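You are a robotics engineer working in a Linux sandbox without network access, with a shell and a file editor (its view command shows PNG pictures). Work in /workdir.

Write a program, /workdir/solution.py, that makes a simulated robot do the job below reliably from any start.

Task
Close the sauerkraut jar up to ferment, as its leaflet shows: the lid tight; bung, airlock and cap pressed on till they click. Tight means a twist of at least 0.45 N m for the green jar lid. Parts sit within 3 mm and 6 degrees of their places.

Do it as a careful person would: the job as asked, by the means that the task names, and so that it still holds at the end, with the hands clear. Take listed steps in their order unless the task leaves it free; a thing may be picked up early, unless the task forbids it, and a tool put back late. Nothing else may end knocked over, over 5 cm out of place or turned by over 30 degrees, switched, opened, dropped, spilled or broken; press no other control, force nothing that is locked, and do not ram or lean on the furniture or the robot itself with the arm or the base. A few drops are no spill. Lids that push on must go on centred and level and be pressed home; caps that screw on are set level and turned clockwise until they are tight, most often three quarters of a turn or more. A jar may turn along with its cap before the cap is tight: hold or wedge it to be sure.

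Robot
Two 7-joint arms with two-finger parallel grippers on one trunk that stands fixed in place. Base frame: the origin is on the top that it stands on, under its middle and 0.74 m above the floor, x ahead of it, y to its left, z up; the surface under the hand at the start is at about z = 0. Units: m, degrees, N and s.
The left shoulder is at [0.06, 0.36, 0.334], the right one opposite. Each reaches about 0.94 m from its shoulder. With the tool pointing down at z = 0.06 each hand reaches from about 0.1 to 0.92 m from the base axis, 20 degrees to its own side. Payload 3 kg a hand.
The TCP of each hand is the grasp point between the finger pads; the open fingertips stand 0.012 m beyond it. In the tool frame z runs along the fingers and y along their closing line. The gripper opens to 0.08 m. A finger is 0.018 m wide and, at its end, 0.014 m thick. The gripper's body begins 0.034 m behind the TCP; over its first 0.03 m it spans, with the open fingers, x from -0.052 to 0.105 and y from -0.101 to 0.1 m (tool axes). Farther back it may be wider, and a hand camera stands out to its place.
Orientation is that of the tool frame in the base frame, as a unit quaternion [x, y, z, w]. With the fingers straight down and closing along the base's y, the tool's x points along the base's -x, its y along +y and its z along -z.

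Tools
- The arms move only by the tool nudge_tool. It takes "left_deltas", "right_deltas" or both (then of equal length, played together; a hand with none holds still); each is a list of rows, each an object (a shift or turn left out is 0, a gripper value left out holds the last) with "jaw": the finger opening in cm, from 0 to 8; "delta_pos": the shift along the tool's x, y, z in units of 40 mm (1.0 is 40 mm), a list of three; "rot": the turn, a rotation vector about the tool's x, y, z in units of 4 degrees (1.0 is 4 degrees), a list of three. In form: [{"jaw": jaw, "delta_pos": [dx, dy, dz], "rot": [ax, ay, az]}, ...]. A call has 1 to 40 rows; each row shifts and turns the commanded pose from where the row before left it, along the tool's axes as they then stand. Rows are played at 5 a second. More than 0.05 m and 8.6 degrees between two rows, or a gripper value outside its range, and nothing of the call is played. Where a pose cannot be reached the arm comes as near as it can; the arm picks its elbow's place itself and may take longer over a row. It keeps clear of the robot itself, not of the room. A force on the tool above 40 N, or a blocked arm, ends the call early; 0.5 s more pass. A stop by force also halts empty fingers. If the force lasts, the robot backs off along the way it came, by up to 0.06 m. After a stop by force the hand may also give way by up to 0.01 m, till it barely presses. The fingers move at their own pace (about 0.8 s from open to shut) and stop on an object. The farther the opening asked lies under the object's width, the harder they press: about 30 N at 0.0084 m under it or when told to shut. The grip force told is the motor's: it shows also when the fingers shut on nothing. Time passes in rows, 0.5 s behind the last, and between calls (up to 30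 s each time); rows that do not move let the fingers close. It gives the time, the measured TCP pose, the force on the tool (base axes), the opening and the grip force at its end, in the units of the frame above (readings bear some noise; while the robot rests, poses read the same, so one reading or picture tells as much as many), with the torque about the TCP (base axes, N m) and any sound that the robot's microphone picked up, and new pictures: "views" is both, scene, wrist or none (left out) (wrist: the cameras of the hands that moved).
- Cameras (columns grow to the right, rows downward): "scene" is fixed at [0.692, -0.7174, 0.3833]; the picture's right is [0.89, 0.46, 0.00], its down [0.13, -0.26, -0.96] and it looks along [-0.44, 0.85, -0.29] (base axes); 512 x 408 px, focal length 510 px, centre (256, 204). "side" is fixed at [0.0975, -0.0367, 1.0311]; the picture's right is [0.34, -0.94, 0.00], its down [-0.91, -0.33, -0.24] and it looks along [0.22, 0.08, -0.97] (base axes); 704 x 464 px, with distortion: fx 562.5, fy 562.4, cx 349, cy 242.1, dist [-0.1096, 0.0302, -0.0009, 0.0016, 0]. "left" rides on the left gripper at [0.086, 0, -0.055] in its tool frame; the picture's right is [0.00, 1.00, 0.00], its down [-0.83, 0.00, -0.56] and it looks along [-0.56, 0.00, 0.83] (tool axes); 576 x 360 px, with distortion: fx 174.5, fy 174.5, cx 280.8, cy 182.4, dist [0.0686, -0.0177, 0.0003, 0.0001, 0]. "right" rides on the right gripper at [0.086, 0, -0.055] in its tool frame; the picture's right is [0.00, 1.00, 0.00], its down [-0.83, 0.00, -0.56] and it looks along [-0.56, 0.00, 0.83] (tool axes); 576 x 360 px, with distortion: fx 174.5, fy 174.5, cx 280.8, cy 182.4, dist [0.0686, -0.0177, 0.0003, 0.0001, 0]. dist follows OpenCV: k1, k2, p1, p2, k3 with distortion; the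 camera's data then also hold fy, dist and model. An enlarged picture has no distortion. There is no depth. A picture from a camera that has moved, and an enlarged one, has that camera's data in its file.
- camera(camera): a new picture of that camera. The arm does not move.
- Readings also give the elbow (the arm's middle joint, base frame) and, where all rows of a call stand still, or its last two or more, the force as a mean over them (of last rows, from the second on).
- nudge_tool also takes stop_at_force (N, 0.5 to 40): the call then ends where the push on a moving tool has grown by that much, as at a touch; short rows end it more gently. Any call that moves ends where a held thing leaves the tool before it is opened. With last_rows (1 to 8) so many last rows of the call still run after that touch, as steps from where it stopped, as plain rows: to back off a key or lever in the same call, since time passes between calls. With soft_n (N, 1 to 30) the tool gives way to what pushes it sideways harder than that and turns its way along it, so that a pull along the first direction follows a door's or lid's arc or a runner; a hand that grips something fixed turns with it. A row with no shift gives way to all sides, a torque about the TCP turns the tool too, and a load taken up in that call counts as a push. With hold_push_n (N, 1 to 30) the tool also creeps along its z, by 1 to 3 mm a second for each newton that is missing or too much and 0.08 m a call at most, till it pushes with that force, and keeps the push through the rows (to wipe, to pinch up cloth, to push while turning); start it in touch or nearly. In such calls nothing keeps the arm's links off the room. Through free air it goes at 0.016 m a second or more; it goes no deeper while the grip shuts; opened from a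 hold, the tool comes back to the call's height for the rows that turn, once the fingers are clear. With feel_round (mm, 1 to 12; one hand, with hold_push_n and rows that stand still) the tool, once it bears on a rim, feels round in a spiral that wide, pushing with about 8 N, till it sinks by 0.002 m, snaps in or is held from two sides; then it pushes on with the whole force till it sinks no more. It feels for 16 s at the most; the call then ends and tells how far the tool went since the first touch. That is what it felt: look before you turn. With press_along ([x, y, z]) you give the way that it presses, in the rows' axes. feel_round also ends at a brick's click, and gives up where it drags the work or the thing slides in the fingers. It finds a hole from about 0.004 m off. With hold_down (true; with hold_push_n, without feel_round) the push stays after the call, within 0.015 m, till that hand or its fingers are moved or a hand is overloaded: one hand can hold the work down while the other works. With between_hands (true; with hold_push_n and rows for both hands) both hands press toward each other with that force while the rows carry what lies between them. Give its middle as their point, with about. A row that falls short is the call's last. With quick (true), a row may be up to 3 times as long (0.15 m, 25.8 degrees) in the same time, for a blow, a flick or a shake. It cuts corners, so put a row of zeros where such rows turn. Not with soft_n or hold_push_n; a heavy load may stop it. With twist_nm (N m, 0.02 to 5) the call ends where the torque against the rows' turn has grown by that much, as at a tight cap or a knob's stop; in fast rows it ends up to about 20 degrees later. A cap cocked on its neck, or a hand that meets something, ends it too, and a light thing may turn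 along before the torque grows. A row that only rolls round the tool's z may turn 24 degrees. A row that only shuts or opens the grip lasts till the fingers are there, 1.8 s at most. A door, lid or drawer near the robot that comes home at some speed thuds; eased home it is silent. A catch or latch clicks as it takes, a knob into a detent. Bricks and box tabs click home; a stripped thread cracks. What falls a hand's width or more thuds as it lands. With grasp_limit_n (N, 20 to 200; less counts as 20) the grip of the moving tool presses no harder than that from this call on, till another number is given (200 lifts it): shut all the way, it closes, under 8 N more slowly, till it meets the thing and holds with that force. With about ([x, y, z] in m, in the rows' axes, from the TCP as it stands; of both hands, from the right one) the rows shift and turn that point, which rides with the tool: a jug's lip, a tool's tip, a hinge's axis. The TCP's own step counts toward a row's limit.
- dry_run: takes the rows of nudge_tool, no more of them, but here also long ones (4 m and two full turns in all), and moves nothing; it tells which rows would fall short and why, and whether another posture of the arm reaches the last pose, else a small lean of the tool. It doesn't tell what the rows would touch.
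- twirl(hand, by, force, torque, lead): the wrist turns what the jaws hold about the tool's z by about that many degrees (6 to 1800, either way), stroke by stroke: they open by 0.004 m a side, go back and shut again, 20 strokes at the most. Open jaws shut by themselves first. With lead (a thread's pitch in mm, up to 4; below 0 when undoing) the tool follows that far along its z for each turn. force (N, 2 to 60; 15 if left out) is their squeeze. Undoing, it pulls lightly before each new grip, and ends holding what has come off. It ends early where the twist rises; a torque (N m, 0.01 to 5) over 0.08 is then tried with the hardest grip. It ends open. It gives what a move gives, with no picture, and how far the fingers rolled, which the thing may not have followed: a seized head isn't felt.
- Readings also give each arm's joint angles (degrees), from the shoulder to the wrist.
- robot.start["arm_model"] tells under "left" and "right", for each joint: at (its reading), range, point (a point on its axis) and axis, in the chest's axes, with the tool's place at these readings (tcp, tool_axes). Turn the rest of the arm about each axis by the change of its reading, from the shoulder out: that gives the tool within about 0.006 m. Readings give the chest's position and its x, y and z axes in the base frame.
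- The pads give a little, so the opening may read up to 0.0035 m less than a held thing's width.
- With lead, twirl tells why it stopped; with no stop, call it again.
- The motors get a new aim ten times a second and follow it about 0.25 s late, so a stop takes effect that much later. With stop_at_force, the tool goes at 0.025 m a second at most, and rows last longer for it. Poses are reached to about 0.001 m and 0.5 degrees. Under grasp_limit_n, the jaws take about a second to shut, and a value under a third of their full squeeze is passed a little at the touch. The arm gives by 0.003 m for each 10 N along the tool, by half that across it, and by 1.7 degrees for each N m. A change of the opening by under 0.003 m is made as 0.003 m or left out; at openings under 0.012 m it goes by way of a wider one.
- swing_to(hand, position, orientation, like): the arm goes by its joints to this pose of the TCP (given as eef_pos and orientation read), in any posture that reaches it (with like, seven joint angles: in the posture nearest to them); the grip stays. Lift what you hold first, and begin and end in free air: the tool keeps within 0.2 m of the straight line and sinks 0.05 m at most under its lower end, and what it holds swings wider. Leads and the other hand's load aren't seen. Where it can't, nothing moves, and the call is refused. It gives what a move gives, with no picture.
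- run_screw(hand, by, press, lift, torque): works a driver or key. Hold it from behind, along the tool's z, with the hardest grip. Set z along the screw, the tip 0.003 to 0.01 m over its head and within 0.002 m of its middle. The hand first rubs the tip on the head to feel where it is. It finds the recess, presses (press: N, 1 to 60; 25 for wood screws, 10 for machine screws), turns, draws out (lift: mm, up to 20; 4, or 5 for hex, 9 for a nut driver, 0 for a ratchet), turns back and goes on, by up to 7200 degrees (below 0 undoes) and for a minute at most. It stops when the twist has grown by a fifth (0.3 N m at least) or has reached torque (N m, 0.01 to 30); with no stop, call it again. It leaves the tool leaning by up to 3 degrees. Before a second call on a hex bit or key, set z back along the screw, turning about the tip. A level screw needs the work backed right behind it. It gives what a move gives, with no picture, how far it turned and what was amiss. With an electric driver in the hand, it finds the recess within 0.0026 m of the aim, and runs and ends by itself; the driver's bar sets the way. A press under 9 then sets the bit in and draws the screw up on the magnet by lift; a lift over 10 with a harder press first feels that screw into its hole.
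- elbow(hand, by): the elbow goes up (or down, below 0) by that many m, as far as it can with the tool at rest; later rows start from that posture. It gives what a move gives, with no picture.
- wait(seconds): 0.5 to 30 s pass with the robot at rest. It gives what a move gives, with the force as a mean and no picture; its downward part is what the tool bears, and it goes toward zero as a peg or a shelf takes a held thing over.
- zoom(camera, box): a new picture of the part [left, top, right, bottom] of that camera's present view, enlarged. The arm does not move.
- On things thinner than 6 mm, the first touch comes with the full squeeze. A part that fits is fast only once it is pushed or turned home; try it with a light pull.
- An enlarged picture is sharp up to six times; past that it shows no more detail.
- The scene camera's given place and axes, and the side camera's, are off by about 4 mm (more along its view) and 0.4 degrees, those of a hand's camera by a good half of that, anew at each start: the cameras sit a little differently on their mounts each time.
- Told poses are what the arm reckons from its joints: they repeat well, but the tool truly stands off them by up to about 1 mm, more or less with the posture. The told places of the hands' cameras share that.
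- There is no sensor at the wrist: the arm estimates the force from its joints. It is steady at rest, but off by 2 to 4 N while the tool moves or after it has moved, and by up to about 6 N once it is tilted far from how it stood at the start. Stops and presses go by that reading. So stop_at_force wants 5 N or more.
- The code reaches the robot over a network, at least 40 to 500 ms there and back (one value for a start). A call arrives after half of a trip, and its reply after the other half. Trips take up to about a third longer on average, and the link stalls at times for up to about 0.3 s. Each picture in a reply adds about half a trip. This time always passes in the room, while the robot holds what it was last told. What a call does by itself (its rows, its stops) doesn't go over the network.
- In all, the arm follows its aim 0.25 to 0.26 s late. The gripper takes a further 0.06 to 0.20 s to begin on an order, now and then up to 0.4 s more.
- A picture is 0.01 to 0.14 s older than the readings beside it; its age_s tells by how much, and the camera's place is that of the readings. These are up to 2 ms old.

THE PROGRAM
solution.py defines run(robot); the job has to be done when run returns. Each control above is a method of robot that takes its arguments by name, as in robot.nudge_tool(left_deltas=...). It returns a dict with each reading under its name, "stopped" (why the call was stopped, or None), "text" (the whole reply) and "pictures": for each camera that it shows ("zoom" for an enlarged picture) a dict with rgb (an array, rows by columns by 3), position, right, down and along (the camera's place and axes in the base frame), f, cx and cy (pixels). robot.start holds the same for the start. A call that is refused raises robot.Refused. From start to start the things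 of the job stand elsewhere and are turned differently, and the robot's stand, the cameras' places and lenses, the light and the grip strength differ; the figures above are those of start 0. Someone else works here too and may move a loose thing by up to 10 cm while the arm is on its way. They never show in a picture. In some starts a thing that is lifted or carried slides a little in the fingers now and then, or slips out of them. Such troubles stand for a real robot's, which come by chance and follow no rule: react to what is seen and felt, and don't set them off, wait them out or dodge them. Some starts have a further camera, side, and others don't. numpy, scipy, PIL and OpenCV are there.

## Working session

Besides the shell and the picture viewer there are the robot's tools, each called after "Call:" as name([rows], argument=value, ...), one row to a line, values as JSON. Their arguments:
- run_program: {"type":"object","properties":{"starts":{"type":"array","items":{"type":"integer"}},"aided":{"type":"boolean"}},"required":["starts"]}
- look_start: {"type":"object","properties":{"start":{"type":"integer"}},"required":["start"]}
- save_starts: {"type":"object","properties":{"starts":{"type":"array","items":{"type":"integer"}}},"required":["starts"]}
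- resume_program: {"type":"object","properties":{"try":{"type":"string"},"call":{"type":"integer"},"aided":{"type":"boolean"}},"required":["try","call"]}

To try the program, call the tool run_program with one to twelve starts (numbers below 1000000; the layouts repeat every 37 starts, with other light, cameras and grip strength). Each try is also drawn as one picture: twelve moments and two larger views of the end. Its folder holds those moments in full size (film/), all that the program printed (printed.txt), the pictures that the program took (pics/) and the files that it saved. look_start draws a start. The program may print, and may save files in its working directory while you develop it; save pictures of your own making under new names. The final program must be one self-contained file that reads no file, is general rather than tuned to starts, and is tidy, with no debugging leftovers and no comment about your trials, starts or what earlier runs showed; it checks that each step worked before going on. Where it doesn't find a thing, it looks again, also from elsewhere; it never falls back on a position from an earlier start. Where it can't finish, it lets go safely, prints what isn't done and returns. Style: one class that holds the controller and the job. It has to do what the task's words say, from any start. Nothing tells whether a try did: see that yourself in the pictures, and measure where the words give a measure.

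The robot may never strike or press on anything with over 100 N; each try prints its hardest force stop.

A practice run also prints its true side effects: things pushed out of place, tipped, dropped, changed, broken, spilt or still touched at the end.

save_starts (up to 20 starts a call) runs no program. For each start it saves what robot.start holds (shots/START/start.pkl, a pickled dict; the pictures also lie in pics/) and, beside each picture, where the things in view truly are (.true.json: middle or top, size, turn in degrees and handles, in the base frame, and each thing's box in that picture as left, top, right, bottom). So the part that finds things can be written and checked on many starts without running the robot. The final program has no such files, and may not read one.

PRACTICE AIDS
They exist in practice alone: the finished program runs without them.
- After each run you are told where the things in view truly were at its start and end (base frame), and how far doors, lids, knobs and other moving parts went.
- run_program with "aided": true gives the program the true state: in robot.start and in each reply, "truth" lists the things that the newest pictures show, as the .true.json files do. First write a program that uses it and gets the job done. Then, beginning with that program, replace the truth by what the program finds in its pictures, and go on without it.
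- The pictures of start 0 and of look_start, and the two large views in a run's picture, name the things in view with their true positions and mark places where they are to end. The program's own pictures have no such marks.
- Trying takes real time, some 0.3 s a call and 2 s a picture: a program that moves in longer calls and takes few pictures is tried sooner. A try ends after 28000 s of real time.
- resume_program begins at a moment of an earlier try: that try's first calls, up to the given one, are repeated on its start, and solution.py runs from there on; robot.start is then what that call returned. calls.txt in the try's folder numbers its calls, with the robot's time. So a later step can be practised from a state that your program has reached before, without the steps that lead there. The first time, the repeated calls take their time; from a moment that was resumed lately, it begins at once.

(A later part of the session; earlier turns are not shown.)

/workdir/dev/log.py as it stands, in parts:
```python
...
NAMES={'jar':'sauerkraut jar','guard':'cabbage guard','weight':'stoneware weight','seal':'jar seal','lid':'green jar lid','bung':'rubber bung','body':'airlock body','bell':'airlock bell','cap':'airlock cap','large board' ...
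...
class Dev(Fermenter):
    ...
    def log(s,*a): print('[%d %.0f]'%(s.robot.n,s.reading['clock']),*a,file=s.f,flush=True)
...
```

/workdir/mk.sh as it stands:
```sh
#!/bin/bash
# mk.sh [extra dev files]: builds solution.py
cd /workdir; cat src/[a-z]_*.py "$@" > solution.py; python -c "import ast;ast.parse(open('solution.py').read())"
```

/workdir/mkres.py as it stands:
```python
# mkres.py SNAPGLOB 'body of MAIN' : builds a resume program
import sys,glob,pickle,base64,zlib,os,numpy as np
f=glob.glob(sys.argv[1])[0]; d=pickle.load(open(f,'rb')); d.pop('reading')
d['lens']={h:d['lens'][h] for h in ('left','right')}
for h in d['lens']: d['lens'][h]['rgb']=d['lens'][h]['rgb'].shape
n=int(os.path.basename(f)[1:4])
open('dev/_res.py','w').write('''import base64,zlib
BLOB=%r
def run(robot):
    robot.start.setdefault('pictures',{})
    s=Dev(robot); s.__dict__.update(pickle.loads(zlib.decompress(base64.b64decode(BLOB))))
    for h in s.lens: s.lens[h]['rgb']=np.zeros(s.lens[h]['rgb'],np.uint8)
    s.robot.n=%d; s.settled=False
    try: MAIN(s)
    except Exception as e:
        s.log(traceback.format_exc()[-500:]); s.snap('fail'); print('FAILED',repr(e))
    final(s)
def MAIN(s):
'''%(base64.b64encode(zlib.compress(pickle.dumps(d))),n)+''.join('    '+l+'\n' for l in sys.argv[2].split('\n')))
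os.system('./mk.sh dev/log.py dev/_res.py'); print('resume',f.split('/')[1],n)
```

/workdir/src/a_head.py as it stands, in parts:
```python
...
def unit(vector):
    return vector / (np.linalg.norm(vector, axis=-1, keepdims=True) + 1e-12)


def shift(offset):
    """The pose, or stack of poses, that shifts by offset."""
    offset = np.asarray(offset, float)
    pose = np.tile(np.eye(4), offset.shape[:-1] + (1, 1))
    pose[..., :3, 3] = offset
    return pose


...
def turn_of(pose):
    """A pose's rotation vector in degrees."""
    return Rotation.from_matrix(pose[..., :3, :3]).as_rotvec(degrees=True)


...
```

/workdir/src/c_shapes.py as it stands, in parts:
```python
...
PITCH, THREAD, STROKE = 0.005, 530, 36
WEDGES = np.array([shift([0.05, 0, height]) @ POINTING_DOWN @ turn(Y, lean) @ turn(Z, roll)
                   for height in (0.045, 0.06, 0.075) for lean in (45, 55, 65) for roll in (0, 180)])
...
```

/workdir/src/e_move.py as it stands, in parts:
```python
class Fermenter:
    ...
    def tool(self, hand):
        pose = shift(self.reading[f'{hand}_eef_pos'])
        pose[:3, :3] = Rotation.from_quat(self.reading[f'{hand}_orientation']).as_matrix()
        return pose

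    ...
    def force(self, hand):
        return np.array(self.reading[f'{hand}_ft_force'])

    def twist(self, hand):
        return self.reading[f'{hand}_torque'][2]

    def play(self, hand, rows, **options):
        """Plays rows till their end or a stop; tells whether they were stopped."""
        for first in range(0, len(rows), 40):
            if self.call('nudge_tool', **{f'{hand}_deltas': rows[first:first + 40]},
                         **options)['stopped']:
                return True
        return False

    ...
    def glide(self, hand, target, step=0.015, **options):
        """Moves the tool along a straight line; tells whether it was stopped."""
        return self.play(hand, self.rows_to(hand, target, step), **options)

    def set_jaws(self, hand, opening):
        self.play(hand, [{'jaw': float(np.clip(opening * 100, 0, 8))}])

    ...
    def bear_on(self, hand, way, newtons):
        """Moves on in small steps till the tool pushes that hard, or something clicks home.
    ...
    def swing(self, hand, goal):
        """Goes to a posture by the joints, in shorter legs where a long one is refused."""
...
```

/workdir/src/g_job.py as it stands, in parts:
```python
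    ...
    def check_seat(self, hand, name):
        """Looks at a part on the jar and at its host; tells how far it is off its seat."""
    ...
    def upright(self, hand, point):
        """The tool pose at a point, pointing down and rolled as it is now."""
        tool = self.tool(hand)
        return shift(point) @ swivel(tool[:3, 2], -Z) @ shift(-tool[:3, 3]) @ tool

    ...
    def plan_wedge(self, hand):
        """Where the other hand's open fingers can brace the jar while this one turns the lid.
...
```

```bash
cd /workdir && cat > /tmp/m.txt <<'E'
global WEDGES; WEDGES=WEDGES[16:18]
hand,other='left','right'
def rel(): T=s.robot.truth; return (T[NAMES['lid']]['yaw']-T[NAMES['jar']]['yaw'])%360
def st():
    T=s.robot.truth
    return '%d/%d r%.0f T%.1f F%d W%.1f'%(T[NAMES['jar']]['yaw'],rel(),turn_of(np.linalg.inv(t0)@s.tool(hand))[2],s.twist(hand),s.force(hand)[2],s.twist(other))
def go(n,lim):
    L=[st()]; j0=s.robot.truth[NAMES['jar']]['yaw']
    for i in range(n):
        s.play(hand,[{'rot':[0,0,0.25],'delta_pos':[0,0,0.00035]}]*2); L.append(st())
        if s.reading['stopped'] or j0-s.robot.truth[NAMES['jar']]['yaw']>lim: break
    s.log(' | '.join(L),s.tool(hand)[:3,3]*1000)
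s.check_seat(hand,'lid')
roll, brace, joints = s.plan_wedge(hand); s.log(brace[:3,0],brace[:3,2])
toward = unit(brace[:3, 2] * [1, 1, 0])
s.roll(hand, roll, 20); t0=s.tool(hand)
knob = s.poses['lid'][:3, 3] + 0.037 * Z
s.glide(hand, s.upright(hand, knob + 0.02 * Z)); s.set_jaws(hand,0.056)
s.glide(hand, s.upright(hand, knob), 0.004, stop_at_force=7)
s.set_jaws(hand, 0)
s.swing(other, joints)
s.bear_on(hand, -Z, 20); go(15,0); s.roll(hand,-22,2,PITCH)
s.glide(other, shift(toward * 0.015) @ brace, 0.002, stop_at_force=6)
s.bear_on(hand, -Z, 20); s.bear_on(other, toward, 11); s.log(s.force(other),s.tool(other)[:3,3]*1000)
go(20,3); s.roll(hand,-22,2,PITCH); s.log(st())
s.glide(other, shift(toward * -0.02) @ s.tool(other), 0.003); s.bear_on(hand, -Z, 20)
go(15,1)
E
python mkres.py 'runs/027_start0/s189_x.pkl' "$(cat /tmp/m.txt)"
```

```text
resume 027_start0 189
```

Call:
resume_program(try="027_start0", call=189, aided=true)

```text
start 0: the program ran to its end; ended at 272 s after 5 calls; force stops 0; side effects: none; picture: runs/044_start0/film.png
truly, at the start (base frame, m): sauerkraut jar middle [0.292, 0.011, 0.059], turned -55.0 degrees; cabbage guard middle [0.318, 0.4, 0.023], turned 99.0 degrees; stoneware weight middle [0.263, 0.258, 0.024], turned 61.0 degrees; jar seal middle [0.472, 0.357, 0.012], turned -106.0 degrees; airlock bell middle [0.319, -0.08, 0.01], turned 173.0 degrees; green jar lid middle [0.401, 0.204, 0.028], turned -136.0 degrees; rubber bung middle [0.376, -0.142, 0.022], turned 60.0 degrees; airlock body middle [0.384, -0.282, 0.024], turned -30.0 degrees; airlock cap middle [0.292, -0.272, 0.014], turned -176.0 degrees; fermenting jar leaflet middle [0.617, -0.019, 0.133], turned -97.0 degrees; airlock board middle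 [0.355, -0.19, 0.017], turned -90.0 degrees
truly, at the end (base frame, m): sauerkraut jar middle [0.293, 0.01, 0.059], turned -63.0 degrees; cabbage guard middle [0.296, 0.008, 0.097], turned 147.0 degrees; stoneware weight middle [0.296, 0.008, 0.098], turned 57.0 degrees; airlock bell middle [0.319, -0.08, 0.01], turned 173.0 degrees; green jar lid middle [0.293, 0.01, 0.124], turned 6.0 degrees; rubber bung middle [0.376, -0.142, 0.022], turned 60.0 degrees; airlock body middle [0.384, -0.282, 0.024], turned -30.0 degrees; airlock cap middle [0.292, -0.272, 0.014], turned -176.0 degrees; airlock board middle [0.355, -0.19, 0.017], turned -90.0 degrees; jar parts board middle [0.346, 0.247, 0.005], turned -95.0 degrees; fermenting jar leaflet middle [0.617, -0.019, 0.133], turned -97.0 degrees
FAILED Trouble('the jar cannot be braced')
```

```bash
cd /workdir && ./lg 044 1800 | grep -v " v[0-9]"
```

```text
/workdir/runs/044_start0
[190 269] !! GUARD [ 3. -2.]
[193 271] * off seat lid [ 0.1 -0.9  0.3]
[193 271] Traceback (most recent call last):
  File "solution.py", line 1410, in run
    try: MAIN(s)
         ~~~~^^^
  File "solution.py", line 1428, in MAIN
    roll, brace, joints = s.plan_wedge(hand); s.log(brace[:3,0],brace[:3,2])
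                          ~~~~~~~~~~~~^^^^^^
  File "solution.py", line 1267, in plan_wedge
    raise self.Trouble('the jar cannot be braced')
<run_path>.Fermenter.Trouble: the jar cannot be braced

[194 271] FINAL guard [ 3 -2 97] t0 weight [ 3 -2 98] t0 lid [  0   0 124] t0 bung [  83 -152   22] t0 body [  91 -292   24] t101 bell [ 26 -90  10] t89 cap [  -1 -282   14] t21
```

```bash
cd /workdir && sed -i '1d' /tmp/m.txt && python mkres.py 'runs/027_start0/s189_x.pkl' "$(cat /tmp/m.txt)"
```

```text
resume 027_start0 189
```

Call:
resume_program(try="027_start0", call=189, aided=true)

```text
start 0: the program ran to its end; ended at 354 s after 65 calls; force stops 0; side effects: kraut lid is still touched; picture: runs/045_start0/film.png
truly, at the start (base frame, m): sauerkraut jar middle [0.292, 0.011, 0.059], turned -55.0 degrees; cabbage guard middle [0.318, 0.4, 0.023], turned 99.0 degrees; stoneware weight middle [0.263, 0.258, 0.024], turned 61.0 degrees; jar seal middle [0.472, 0.357, 0.012], turned -106.0 degrees; airlock bell middle [0.319, -0.08, 0.01], turned 173.0 degrees; green jar lid middle [0.401, 0.204, 0.028], turned -136.0 degrees; rubber bung middle [0.376, -0.142, 0.022], turned 60.0 degrees; airlock body middle [0.384, -0.282, 0.024], turned -30.0 degrees; airlock cap middle [0.292, -0.272, 0.014], turned -176.0 degrees; fermenting jar leaflet middle [0.617, -0.019, 0.133], turned -97.0 degrees; airlock board middle [0.355, -0.19, 0.017], turned -90.0 degrees
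truly, at the end (base frame, m): sauerkraut jar middle [0.293, 0.01, 0.059], turned -69.0 degrees; cabbage guard middle [0.296, 0.008, 0.097], turned 142.0 degrees; stoneware weight middle [0.296, 0.008, 0.098], turned 52.0 degrees; jar seal middle [0.294, 0.009, 0.117], turned -125.0 degrees; airlock bell middle [0.319, -0.08, 0.01], turned 173.0 degrees; green jar lid middle [0.293, 0.01, 0.123], turned -23.0 degrees; rubber bung middle [0.376, -0.142, 0.022], turned 60.0 degrees; airlock body middle [0.384, -0.282, 0.024], turned -30.0 degrees; airlock cap middle [0.292, -0.272, 0.014], turned -176.0 degrees; airlock board middle [0.355, -0.19, 0.017], turned -90.0 degrees; fermenting jar leaflet middle [0.617, -0.019, 0.133], turned -97.0 degrees; jar parts board middle [0.346, 0.247, 0.005], turned -95.0 degrees
```

```bash
cd /workdir && ./lg 045 1800 | grep -v " v[0-9]"
```

```text
/workdir/runs/045_start0
[190 269] !! GUARD [ 3. -2.]
[193 271] * off seat lid [ 0.  -0.8  0.3]
[193 271] [ 0.5 -0.3 -0.8] [-0.7  0.4 -0.6]
[216 304] -63/68 r0 T0.0 F19 W0.2 | -63/67 r2 T0.1 F19 W0.2 | -63/65 r4 T0.1 F20 W0.2 | -63/63 r6 T0.1 F20 W0.2 | -63/61 r8 T0.1 F18 W0.2 | -63/59 r10 T0.0 F18 W0.2 | -63/56 r12 T-0.1 F19 W0.2 | -63/55 r14 T0.1 F20 W0.2 | -63/53 r16 T0.0 F19 W0.2 | -63/51 r18 T-0.1 F16 W0.2 | -63/49 r20 T-0.1 F16 W0.2 | -63/47 r22 T0.1 F17 W0.2 | -64/46 r23 T0.3 F17 W0.2 [294.1  10.1 142.4]
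[218 312]     right {'stop_at_force': 6} stopped in row 19  F F [-0.1 -1.1  1.7] T [0.14, -0.34, 0.21] at [336.2 -13.6  75.9]
[227 323] [ 9.  -7.6  0.3] [335.9 -13.8  76.4]
[238 335] -64/67 r3 T-0.1 F22 W0.3 | -64/65 r4 T0.3 F22 W0.3 | -64/64 r6 T0.4 F22 W0.3 | -64/62 r8 T0.3 F22 W0.2 | -64/60 r10 T0.3 F23 W0.2 | -64/58 r11 T0.4 F19 W0.2 | -64/56 r13 T0.6 F20 W0.2 | -64/54 r16 T0.4 F20 W0.1 | -64/52 r18 T0.6 F21 W0.1 | -65/51 r20 T0.6 F23 W0.2 | -66/50 r21 T0.5 F21 W0.1 | -68/51 r23 T0.5 F24 W0.2 [293.4  10.3 142.2]
[239 338] -67/69 r3 T-0.4 F23 W0.4
[253 354] -67/69 r3 T-0.4 F23 W0.3 | -67/68 r4 T-0.1 F24 W0.3 | -67/66 r6 T-0.1 F22 W0.3 | -67/63 r9 T-0.0 F22 W0.3 | -67/62 r10 T0.2 F22 W0.3 | -67/60 r12 T-0.1 F20 W0.3 | -67/57 r15 T-0.2 F18 W0.3 | -67/56 r16 T-0.1 F18 W0.3 | -67/54 r18 T-0.3 F21 W0.3 | -67/51 r20 T-0.3 F25 W0.3 | -67/50 r22 T-0.1 F22 W0.3 | -67/48 r24 T0.1 F18 W0.3 | -68/47 r26 T-0.2 F20 W0.4 | -69/46 r28 T0.4 F22 W0.4 [293.8   9.6 142.2]
[254 354] FINAL guard [ 3 -2 97] t0 weight [ 3 -2 98] t0 lid [  0   0 123] t0 bung [  83 -152   22] t0 body [  91 -292   24] t101 bell [ 26 -90  10] t89 cap [  -1 -282   14] t21
```

```bash
cd /workdir; ls; wc -l src/*; cat mk.sh; cat src/a_head.py src/b_arm.py src/c_shapes.py
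```

```text
ba.pkl
ba.py
dev
fake.py
lg
m.png
m2.png
mk.sh
mkres.py
mont.py
ov.py
pics
pl.sh
rec.py
runs
shots
show.py
solution.py
src
src_old1
start0
t1.py
t10.py
t11.py
t12.py
t13.py
t14.py
t15.py
t16.py
t17.py
t18.py
t19.py
t2.py
t3.py
t4.py
t5.py
t6.py
t7.py
t8.py
t9.py
tr.py
vis.py
   73 src/a_head.py
  119 src/b_arm.py
  137 src/c_shapes.py
  171 src/d_see.py
  254 src/e_move.py
  223 src/f_find.py
  355 src/g_job.py
 1332 total
#!/bin/bash
# mk.sh [extra dev files]: builds solution.py
cd /workdir; cat src/[a-z]_*.py "$@" > solution.py; python -c "import ast;ast.parse(open('solution.py').read())"
"""Closes a sauerkraut jar up to ferment, in the order that its leaflet shows.

The things are found with the hand cameras, by fitting their known shapes to the edges in the
pictures. Grips and arm postures are chosen against a model of all that stands on the table.
Poses are 4 x 4 matrices in the base frame; a part's z axis points up when it is in its place.
Lengths are in metres, except in the tables of shapes (mm); angles are in degrees.
"""
from types import SimpleNamespace

import cv2
import numpy as np
from scipy.sparse.csgraph import dijkstra
from scipy.spatial import ConvexHull
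from scipy.spatial.distance import cdist
from scipy.spatial.transform import Rotation

X, Y, Z = np.eye(3)


def unit(vector):
    return vector / (np.linalg.norm(vector, axis=-1, keepdims=True) + 1e-12)


def shift(offset):
    """The pose, or stack of poses, that shifts by offset."""
    offset = np.asarray(offset, float)
    pose = np.tile(np.eye(4), offset.shape[:-1] + (1, 1))
    pose[..., :3, 3] = offset
    return pose


def turn(axis, degrees):
    """The pose, or stack of poses, that turns about axis."""
    vector = np.radians(np.asarray(degrees, float))[..., None] * axis
    pose = shift(np.zeros_like(vector))
    pose[..., :3, :3] = Rotation.from_rotvec(vector.reshape(-1, 3)).as_matrix().reshape(
        vector.shape + (3,))
    return pose


def turn_of(pose):
    """A pose's rotation vector in degrees."""
    return Rotation.from_matrix(pose[..., :3, :3]).as_rotvec(degrees=True)


def angle_between(first, second):
    return np.degrees(np.arccos(np.clip((unit(first) * unit(second)).sum(-1), -1, 1)))


def swivel(first, second):
    """The smallest turn that takes one direction to another."""
    return turn(unit(np.cross(first, second) + 1e-9 * X), angle_between(first, second))


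def carry(pose, points):
    """Points given in a pose's frame, in the frame that the pose is given in."""
    return points @ np.swapaxes(pose[..., :3, :3], -1, -2) + pose[..., None, :3, 3]


def local(pose, points):
    return (points - pose[:3, 3]) @ np.linalg.inv(pose[:3, :3]).T


def grid(*values):
    """All combinations of the values, as one flat array for each."""
    return [column.ravel() for column in np.meshgrid(*values, indexing='ij')]


def beads(start, end, count):
    """A row of spheres (x, y, z, radius) in mm."""
    return list(np.linspace(start, end, count))


# The arms.
HANDS = ('left', 'right')
OTHER = {'left': 'right', 'right': 'left'}
SHOULDER = {'left': np.array([0.06, 0.36, 0.334]), 'right': np.array([0.06, -0.36, 0.334])}
JOINT_SIGN = {'left': np.array([-1, 1, -1, -1, -1, -1, -1]),
              'right': np.array([1, 1, 1, -1, 1, -1, 1])}
JOINT_ZERO = np.array([0, 0, 0, 0, 0, 180, 0])
JOINT_LOW = np.array([-164, -99, -164, 6, -164, -33, -209])
JOINT_HIGH = np.array([164, 99, 164, 174, 164, 179, 119])
EASY_POSTURE = np.array([25, 0, 0, 130, 0, 55, -45])
EASY_RANGE = np.array([120, 90, 90, 150, 110, 110, 250])
PARKED = np.array([-65, -20, 0, 135, 0, 65, -45])
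UPPER_ARM, FOREARM, ELBOW_OFFSET, WRIST_OFFSET, TOOL_LENGTH = 0.316, 0.384, 0.0825, 0.088, 0.207
LINKS = [shift(X * across) @ turn(X, twist) @ shift(Z * along) for across, twist, along in (
    (0, 0, 0), (0, -90, 0), (0, 90, UPPER_ARM), (ELBOW_OFFSET, 90, 0),
    (-ELBOW_OFFSET, -90, FOREARM), (0, 90, 0), (WRIST_OFFSET, 90, 0))]
FLANGE = shift(Z * TOOL_LENGTH) @ turn(Z, 180)
POINTING_DOWN = turn(Y, 180)
CAMERA = shift([0.086, 0, -0.055]) @ turn(Y, -34.17) @ turn(Z, 90)

# The robot as spheres (x, y, z, radius). A finger is given from its pad's face.
FINGER = np.array(
    [(x, y, z, 2) for x in (-7, 0, 7) for y in (2, 12) for z in (10, 3, -4)]
    + [(0, 12, -14, 10), (0, 16, -26, 11)]) / 1000
PALM = np.array(
    beads((0, -84, -56, 25), (0, 84, -56, 25), 9) + beads((0, -74, -86, 35), (0, 74, -86, 35), 6)
    + [(-39, 0, -54, 21), (-39, 0, -70, 21), (93, 0, -66, 25), (70, 0, -78, 15), (50, 0, -87, 15),
       (0, 0, -125, 50), (0, 0, -160, 52), (48, 48, -125, 26), (48, -48, -125, 26)]) / 1000
LIMBS = {link: np.array(spheres) / 1000 for link, spheres in {
    2: beads((0, 0, -190, 70), (0, 0, -70, 70), 3) + [(82, 45, 0, 70), (82, -45, 0, 70)],
    4: beads((0, 0, -300, 72), (0, 0, -210, 72), 2) + beads((0, 65, -150, 50), (0, 75, -70, 45), 2)
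    + [(0, 55, 0, 70)],
    5: [(0, 0, 0, 65), (88, 30, 0, 62), (88, -10, 0, 60)]}.items()}
COLUMN = np.array(
    beads((0, 0, -190, 80), (0, 0, -70, 75), 3)
    + [(0, 0, 0, 115), (-10, 0, -290, 100), (-80, 0, -290, 100)]) / 1000
MAST = np.array(
    beads((10, 0, 100, 45), (-150, 0, 860, 45), 16) + beads((-70, 0, 90, 60), (70, 0, 90, 60), 3)
    + [(0, 0, 30, 60)]) / 1000
# Corners of a finger's dark pad, and the boxes of a finger and the palm that hide a camera's view.
PAD = [(9, 9.4, 9.1), (9, 8.8, -5.7), (-9, 8.2, -5.5), (9, 2, 9.1), (9, 2, -5.7), (-9, 2, -5.5)]
BLINDS = [((-10, 10), (-1.5, 15), (-6, 13)), ((-11.5, 11.5), (7, 28), (-22, -5)),
          ((-11.5, 11.5), (11, 28), (-40, -20)), ((-24, 24), (-50, 100), (-45, -33))]


def arm_frames(hand, joints):
    """The frames of the seven joints and of the tool, for each row of joint angles."""
    frame, frames = shift(SHOULDER[hand]), []
    for link, angle in zip(LINKS, (np.atleast_2d(joints) * JOINT_SIGN[hand] + JOINT_ZERO).T):
        frame = frame @ link @ turn(Z, angle)
        frames.append(frame)
    return np.stack(frames + [frame @ FLANGE], 1)


def arm_postures(hand, tools, last_joint):
    """The four postures that reach each tool pose with the last joint as given; else nan."""
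    def dot(first, second):
        return (first * second).sum(-1, keepdims=True)

    q7 = np.radians(last_joint * JOINT_SIGN[hand][6])[..., None]
    x7, y7, z7 = -tools[..., :3, 0], -tools[..., :3, 1], tools[..., :3, 2]
    x6 = np.cos(q7) * x7 - np.sin(q7) * y7
    span = SHOULDER[hand] - tools[..., :3, 3] + TOOL_LENGTH * z7 + WRIST_OFFSET * x6
    upper, fore = np.hypot(UPPER_ARM, ELBOW_OFFSET), np.hypot(FOREARM, ELBOW_OFFSET)
    postures = []
    with np.errstate(invalid='ignore', divide='ignore'):
        q4 = (np.arccos((upper ** 2 + fore ** 2 - dot(span, span)) / (2 * upper * fore)) - np.pi
              - np.arctan2(ELBOW_OFFSET, UPPER_ARM) - np.arctan2(ELBOW_OFFSET, FOREARM))
        across = ELBOW_OFFSET * (1 - np.cos(q4)) - UPPER_ARM * np.sin(q4)
        along = ELBOW_OFFSET * np.sin(q4) - UPPER_ARM * np.cos(q4) - FOREARM
        a, b = dot(span, x6), -dot(span, z7)
        for wrist in (1, -1):
            q6 = np.arctan2(a, b) + wrist * np.arccos(along / np.hypot(a, b))
            q6 = (q6 + 0.5) % (2 * np.pi) - 0.5
            z5, x5 = np.sin(q6) * x6 - np.cos(q6) * z7, np.cos(q6) * x6 + np.sin(q6) * z7
            x4 = (span - along * z5) / across
            z4 = np.cross(x4, z5)
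            q5 = np.arctan2(-dot(x5, z4), dot(x5, x4))
            x3, z3 = np.cos(q4) * x4 - np.sin(q4) * z5, np.sin(q4) * x4 + np.cos(q4) * z5
            for side in (1, -1):
                q1 = np.arctan2(side * z3[..., 1:2], side * z3[..., :1])
                q2 = side * np.arccos(np.clip(z3[..., 2:], -1, 1))
                q3 = np.arctan2(-side * z4[..., 2:], -side * x3[..., 2:])
                postures.append(np.concatenate(np.broadcast_arrays(q1, q2, q3, q4, q5, q6, q7), -1))
    return (np.degrees(np.stack(postures, -2)) - JOINT_ZERO) * JOINT_SIGN[hand]


def follow(hand, joints, tools):
    """The postures that reach the tool poses from these with the least motion, and the misses."""
    for _ in range(5):
        frames = arm_frames(hand, joints)
        axes = frames[:, :7, :3, 2] * JOINT_SIGN[hand][:, None]
        effects = np.dstack([np.cross(axes, frames[:, 7:, :3, 3] - frames[:, :7, :3, 3]), axes / 5])
        miss = np.c_[tools[:, :3, 3] - frames[:, 7, :3, 3],
                     np.radians(turn_of(tools @ np.linalg.inv(frames[:, 7]))) / 5]
        gram = np.swapaxes(effects, 1, 2) @ effects + 1e-4 * np.eye(6)
        joints = joints + np.degrees(effects @ np.linalg.solve(gram, miss[..., None]))[..., 0]
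    return joints, np.linalg.norm(miss, axis=1)


def strain(joints):
    """What speaks against a posture: joints near their ends, or far from their easy angles."""
    spare = np.minimum(joints - JOINT_LOW, JOINT_HIGH - joints)
    costs = (4 / np.maximum(spare, 1) + ((joints - EASY_POSTURE) / EASY_RANGE) ** 2).sum(-1)
    return np.where(spare.min(-1) > 3, costs, np.inf)


def hand_spheres(opening):
    finger = FINGER + [0, opening / 2, 0, 0]
    return np.vstack([finger, finger * [1, -1, 1, 1], PALM])


def arm_spheres(frames):
    """Middles and radii of the spheres that make up an arm, from the upper arm to the palm."""
    links = {**LIMBS, 7: PALM}
    middles = [carry(frames[:, link], spheres[:, :3]) for link, spheres in links.items()]
    return np.concatenate(middles, 1), np.vstack(list(links.values()))[:, 3]


# The things. A colour is told against the table's wood, as logarithms of the brightness and of
# red and blue over green.
CELL, RIM = 0.00025, 0.012
WOOD, DARK_WOOD = (0, 0, 0), (-0.43, 0.04, 0.15)
PAPER, GLARE = (0.32, -0.17, 0.31), (0.8, -0.2, 0.38)
TONES = np.array([[1 / 3, 1 / 3, 1 / 3], [1, -1, 0], [0, -1, 1]])
BOARD = 0.009


def ring(radii, height, count=16):
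    """Points on level circles, the circles along the last but one axis."""
    radii, height = np.broadcast_arrays(np.atleast_1d(radii), height)
    return carry(turn(Z, np.arange(count) * 360 / count), np.c_[radii, 0 * radii, height])


def turned(colour, profile, coloured=None):
    """A solid of revolution from its (radius, height) profile, and that of its coloured part."""
    profile, coloured = np.array(profile) / 1000, np.array(coloured or profile) / 1000
    (bore, _), (radius, height) = profile.min(0), profile.max(0)
    mask = np.zeros((int((height + 2 * RIM) / CELL), int((radius + RIM) / CELL)), np.uint8)
    cv2.fillPoly(mask, [np.int32((profile + [0, RIM]) / CELL * 16)], 1, shift=4)
    outside, inside = (cv2.distanceTransform(part, cv2.DIST_L2, 5) for part in (1 - mask, mask))
    hull = ConvexHull(np.vstack([profile, profile * [-1, 1]]) - [0, height / 2])
    rests = [(np.degrees(np.arctan2(abs(across), -along)), -offset)
             for (across, along, offset), ends in zip(hull.equations, hull.points[hull.simplices])
             if across > -1e-6 and np.linalg.norm(ends[0] - ends[1]) > 0.009]
    rests.sort(key=lambda rest: (1 < rest[0] < 179, rest[0]))
    if radius > height:
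        rests.append((np.degrees(np.arcsin(BOARD / radius)), height / 2))
    reach, level = np.hypot(radius, height / 2), height * 0.6
    return SimpleNamespace(
        colour=colour, profile=profile, coloured=coloured, radius=radius, height=height, reach=reach,
        middle=Z * height / 2, table=(outside - inside) * CELL, rests=rests,
        spacing=max((radius - bore) / 5, 0.003), yaws=[0],
        within=ring(bore + (radius - bore) * np.array([0.35, 0.7]), level).reshape(-1, 3),
        around=ring(reach + np.array([0.004, 0.01]), level).reshape(-1, 3))


def block(colour, face, planes, yaws):
    """A convex body: the corners of the face that shows, and its planes (normal, offset)."""
    face, planes = np.array(face) / 1000, np.array(planes, float)
    middle = face.mean(0)
    outline = np.linspace(face, np.roll(face, 1, 0), 6, endpoint=False).reshape(-1, 3) - middle
    return SimpleNamespace(
        colour=colour, face=face, reach=np.linalg.norm(face[0] - middle), middle=middle, table=None,
        normals=unit(planes[:, :3]), offsets=planes[:, 3] / 1000, spacing=0.012, yaws=yaws,
        within=middle + 0.86 * outline, around=middle + 1.14 * outline)


def board(half):
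    return block(DARK_WOOD, [(half, half, 9), (-half, half, 9), (-half, -half, 9), (half, -half, 9)],
                 [(*normal, half) for normal in (X, -X, Y, -Y)] + [(*Z, 9)], np.arange(0, 90, 6))


def distance(shape, points):
    """How far points, given in a shape's frame, lie outside it."""
    if shape.table is None:
        return (points @ shape.normals.T - shape.offsets).max(-1)
    rows, columns = (points[..., 2] + RIM) / CELL, np.hypot(points[..., 0], points[..., 1]) / CELL
    row = np.clip(rows, 0, shape.table.shape[0] - 1)
    column = np.minimum(columns, shape.table.shape[1] - 1)
    near = shape.table[(row + 0.5).astype(int), (column + 0.5).astype(int)]
    return near + np.hypot(rows - row, columns - column) * CELL


SHAPES = {
    'leaflet': block(PAPER, [(-96.5, -210, 3), (-96.5, 210, 3), (55, 210, 265), (55, -210, 265)],
                     [(-262, 0, 151.5, 85), (*X, 97), (*Y, 210), (*-Y, 210), (*Z, 265)],
                     np.arange(-60, 61, 5)),
    'jar': turned((0.05, -0.18, -0.03), [
        (0, 0), (54, 0), (54, 89.4), (46, 98.6), (46, 118), (42, 118), (42, 98.6), (49.6, 89.4),
        (49.6, 79.5), (0, 79.5)], [(0, 56), (49.6, 56), (49.6, 79.5), (0, 79.5)]),
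    'lid': turned((-0.3, -0.52, 0.08), [
        (47.5, 0), (50.4, 0), (50.4, 21.9), (23.6, 21.9), (23.6, 37), (8.8, 37), (8.8, 18), (47.5, 18)]),
    'seal': turned((-0.1, 0.43, -0.19), [
        (37.4, 0), (41.6, 0), (41.6, 7), (45.9, 7), (45.9, 12), (37.4, 12)]),
    'guard': turned((0.52, -0.21, 0.33), [(0, 0), (39, 0), (39, 4), (6, 4), (6, 31), (3.5, 35), (0, 35)]),
    'weight': turned((0, -0.37, 0.5), [(6.9, 0), (34, 0), (34, 11), (13, 11), (13, 28.5), (6.9, 28.5)]),
    'cap': turned((-0.43, 0.7, 0.23), [(18.5, 0), (21, 0), (21, 13), (0, 13), (0, 10), (18.5, 10)]),
    'bell': turned((-0.1, -0.05, -0.59), [(8.5, 0), (10.5, 0), (10.5, 35), (0, 35), (0, 33), (8.5, 33)]),
    'bung': turned((-0.98, -0.15, 0.32), [
        (4.9, 0), (7.2, 0), (8.6, 2.7), (8.6, 13), (12.9, 13), (12.9, 25), (6, 25), (4.9, 23)]),
    'body': turned((0.22, -0.25, 0.4), [
        (0, 0), (3, 0), (4.3, 2), (4.3, 20), (11, 20), (17.9, 24.8), (17.9, 75), (16, 75), (16, 26),
        (0, 26)]),
    'large board': board(125),
    'small board': board(80),
    'stand': turned(WOOD, [(4.8, 0), (20, 0), (20, 24), (4.8, 24)]),
}


def step(host, seat, loose, holds, squeeze, press_jaws=None):
    """How a part goes on, in mm.

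    seat: the height of its foot over its host's foot when it is home.
    loose: how much higher it stands when the hand has set it on.
    holds: where it can be pinched, as (way off the axis, width, lowest level, highest level).
    press_jaws: for a push fit, the opening with which both fingertips stand on its top."""
    return SimpleNamespace(host=host, seat=seat / 1000, loose=loose / 1000,
                           holds=np.array(holds) / 1000, squeeze=squeeze / 1000, press_jaws=press_jaws and press_jaws / 1000)


STEPS = {
    'guard': step('jar', 80, 0, [(0, 12, 6, 33)], 10),
    'weight': step('guard', 4, 0, [(0, 26, 12, 28.5), (0, 68, 0, 11)], 12),
    'seal': step('jar', 111, 5, [(41.6, 8.5, 0, 12), (-41.6, 8.5, 0, 12)], 10, 72),
    'lid': step('jar', 105, 7.5, [(0, 47.2, 22, 37)], 12),
    'bung': step('lid', 24, 10, [(0, 25.8, 13, 25)], 8, 4),
    'body': step('bung', 5, 8.5, [(0, 35.8, 26, 75)], 4, 20),
    'bell': step('body', 30, 21, [(0, 21, 0, 35)], 4),
    'cap': step('body', 66, 1.5, [(0, 42, 0, 13)], 4, 12),
}
SPINS = turn(Z, np.arange(0, 360, 15))
BLIND = 0.35
PITCH, THREAD, STROKE = 0.005, 530, 36
WEDGES = np.array([shift([0.05, 0, height]) @ POINTING_DOWN @ turn(Y, lean) @ turn(Z, roll)
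                   for height in (0.045, 0.06, 0.075) for lean in (45, 55, 65) for roll in (0, 180)])
LOOKOUTS = [('right', 0.38, -0.15), ('left', 0.34, 0.28), ('right', 0.3, 0.05), ('right', 0.3, -0.42),
            ('left', 0.3, 0.52), ('right', 0.55, -0.38), ('left', 0.55, 0.45), ('left', 0.45, 0)]


def grips_on(name, off_axis, width, low, high):
    """Tool poses, in a part's frame, at which the pads cover enough of a hold; and their costs."""
    shape = SHAPES[name]
    level, side, tilt = grid(np.arange(low - 0.008, high + 0.008, max((high - low) / 14, 0.001)),
                             np.arange(-2, 3) * 0.003, np.arange(-165, 181, 15))
    grips = shift(np.c_[side, off_axis + 0 * side, level]) @ POINTING_DOWN @ turn(Y, tilt)
    line = carry(np.linalg.inv(grips), np.linspace([0, off_axis, low], [0, off_axis, high], 100))
    covered = (np.abs(line[..., ::2] - [0, 0.0035]) < 0.0085).all(-1).mean(1) * (high - low)
    spheres = hand_spheres(width + 0.002)
    free = (distance(shape, carry(grips, spheres[:, :3])) > spheres[:, 3]).all(1)
    good = free & (covered > 0.007)
    costs = (0.006 / (np.maximum(covered, 0.007) - 0.004) + 80 * np.abs(side)
             + 4 * (tilt % 90 > 0) + 1.5 * (tilt > 20))
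    return grips[good], tilt[good], costs[good]
```

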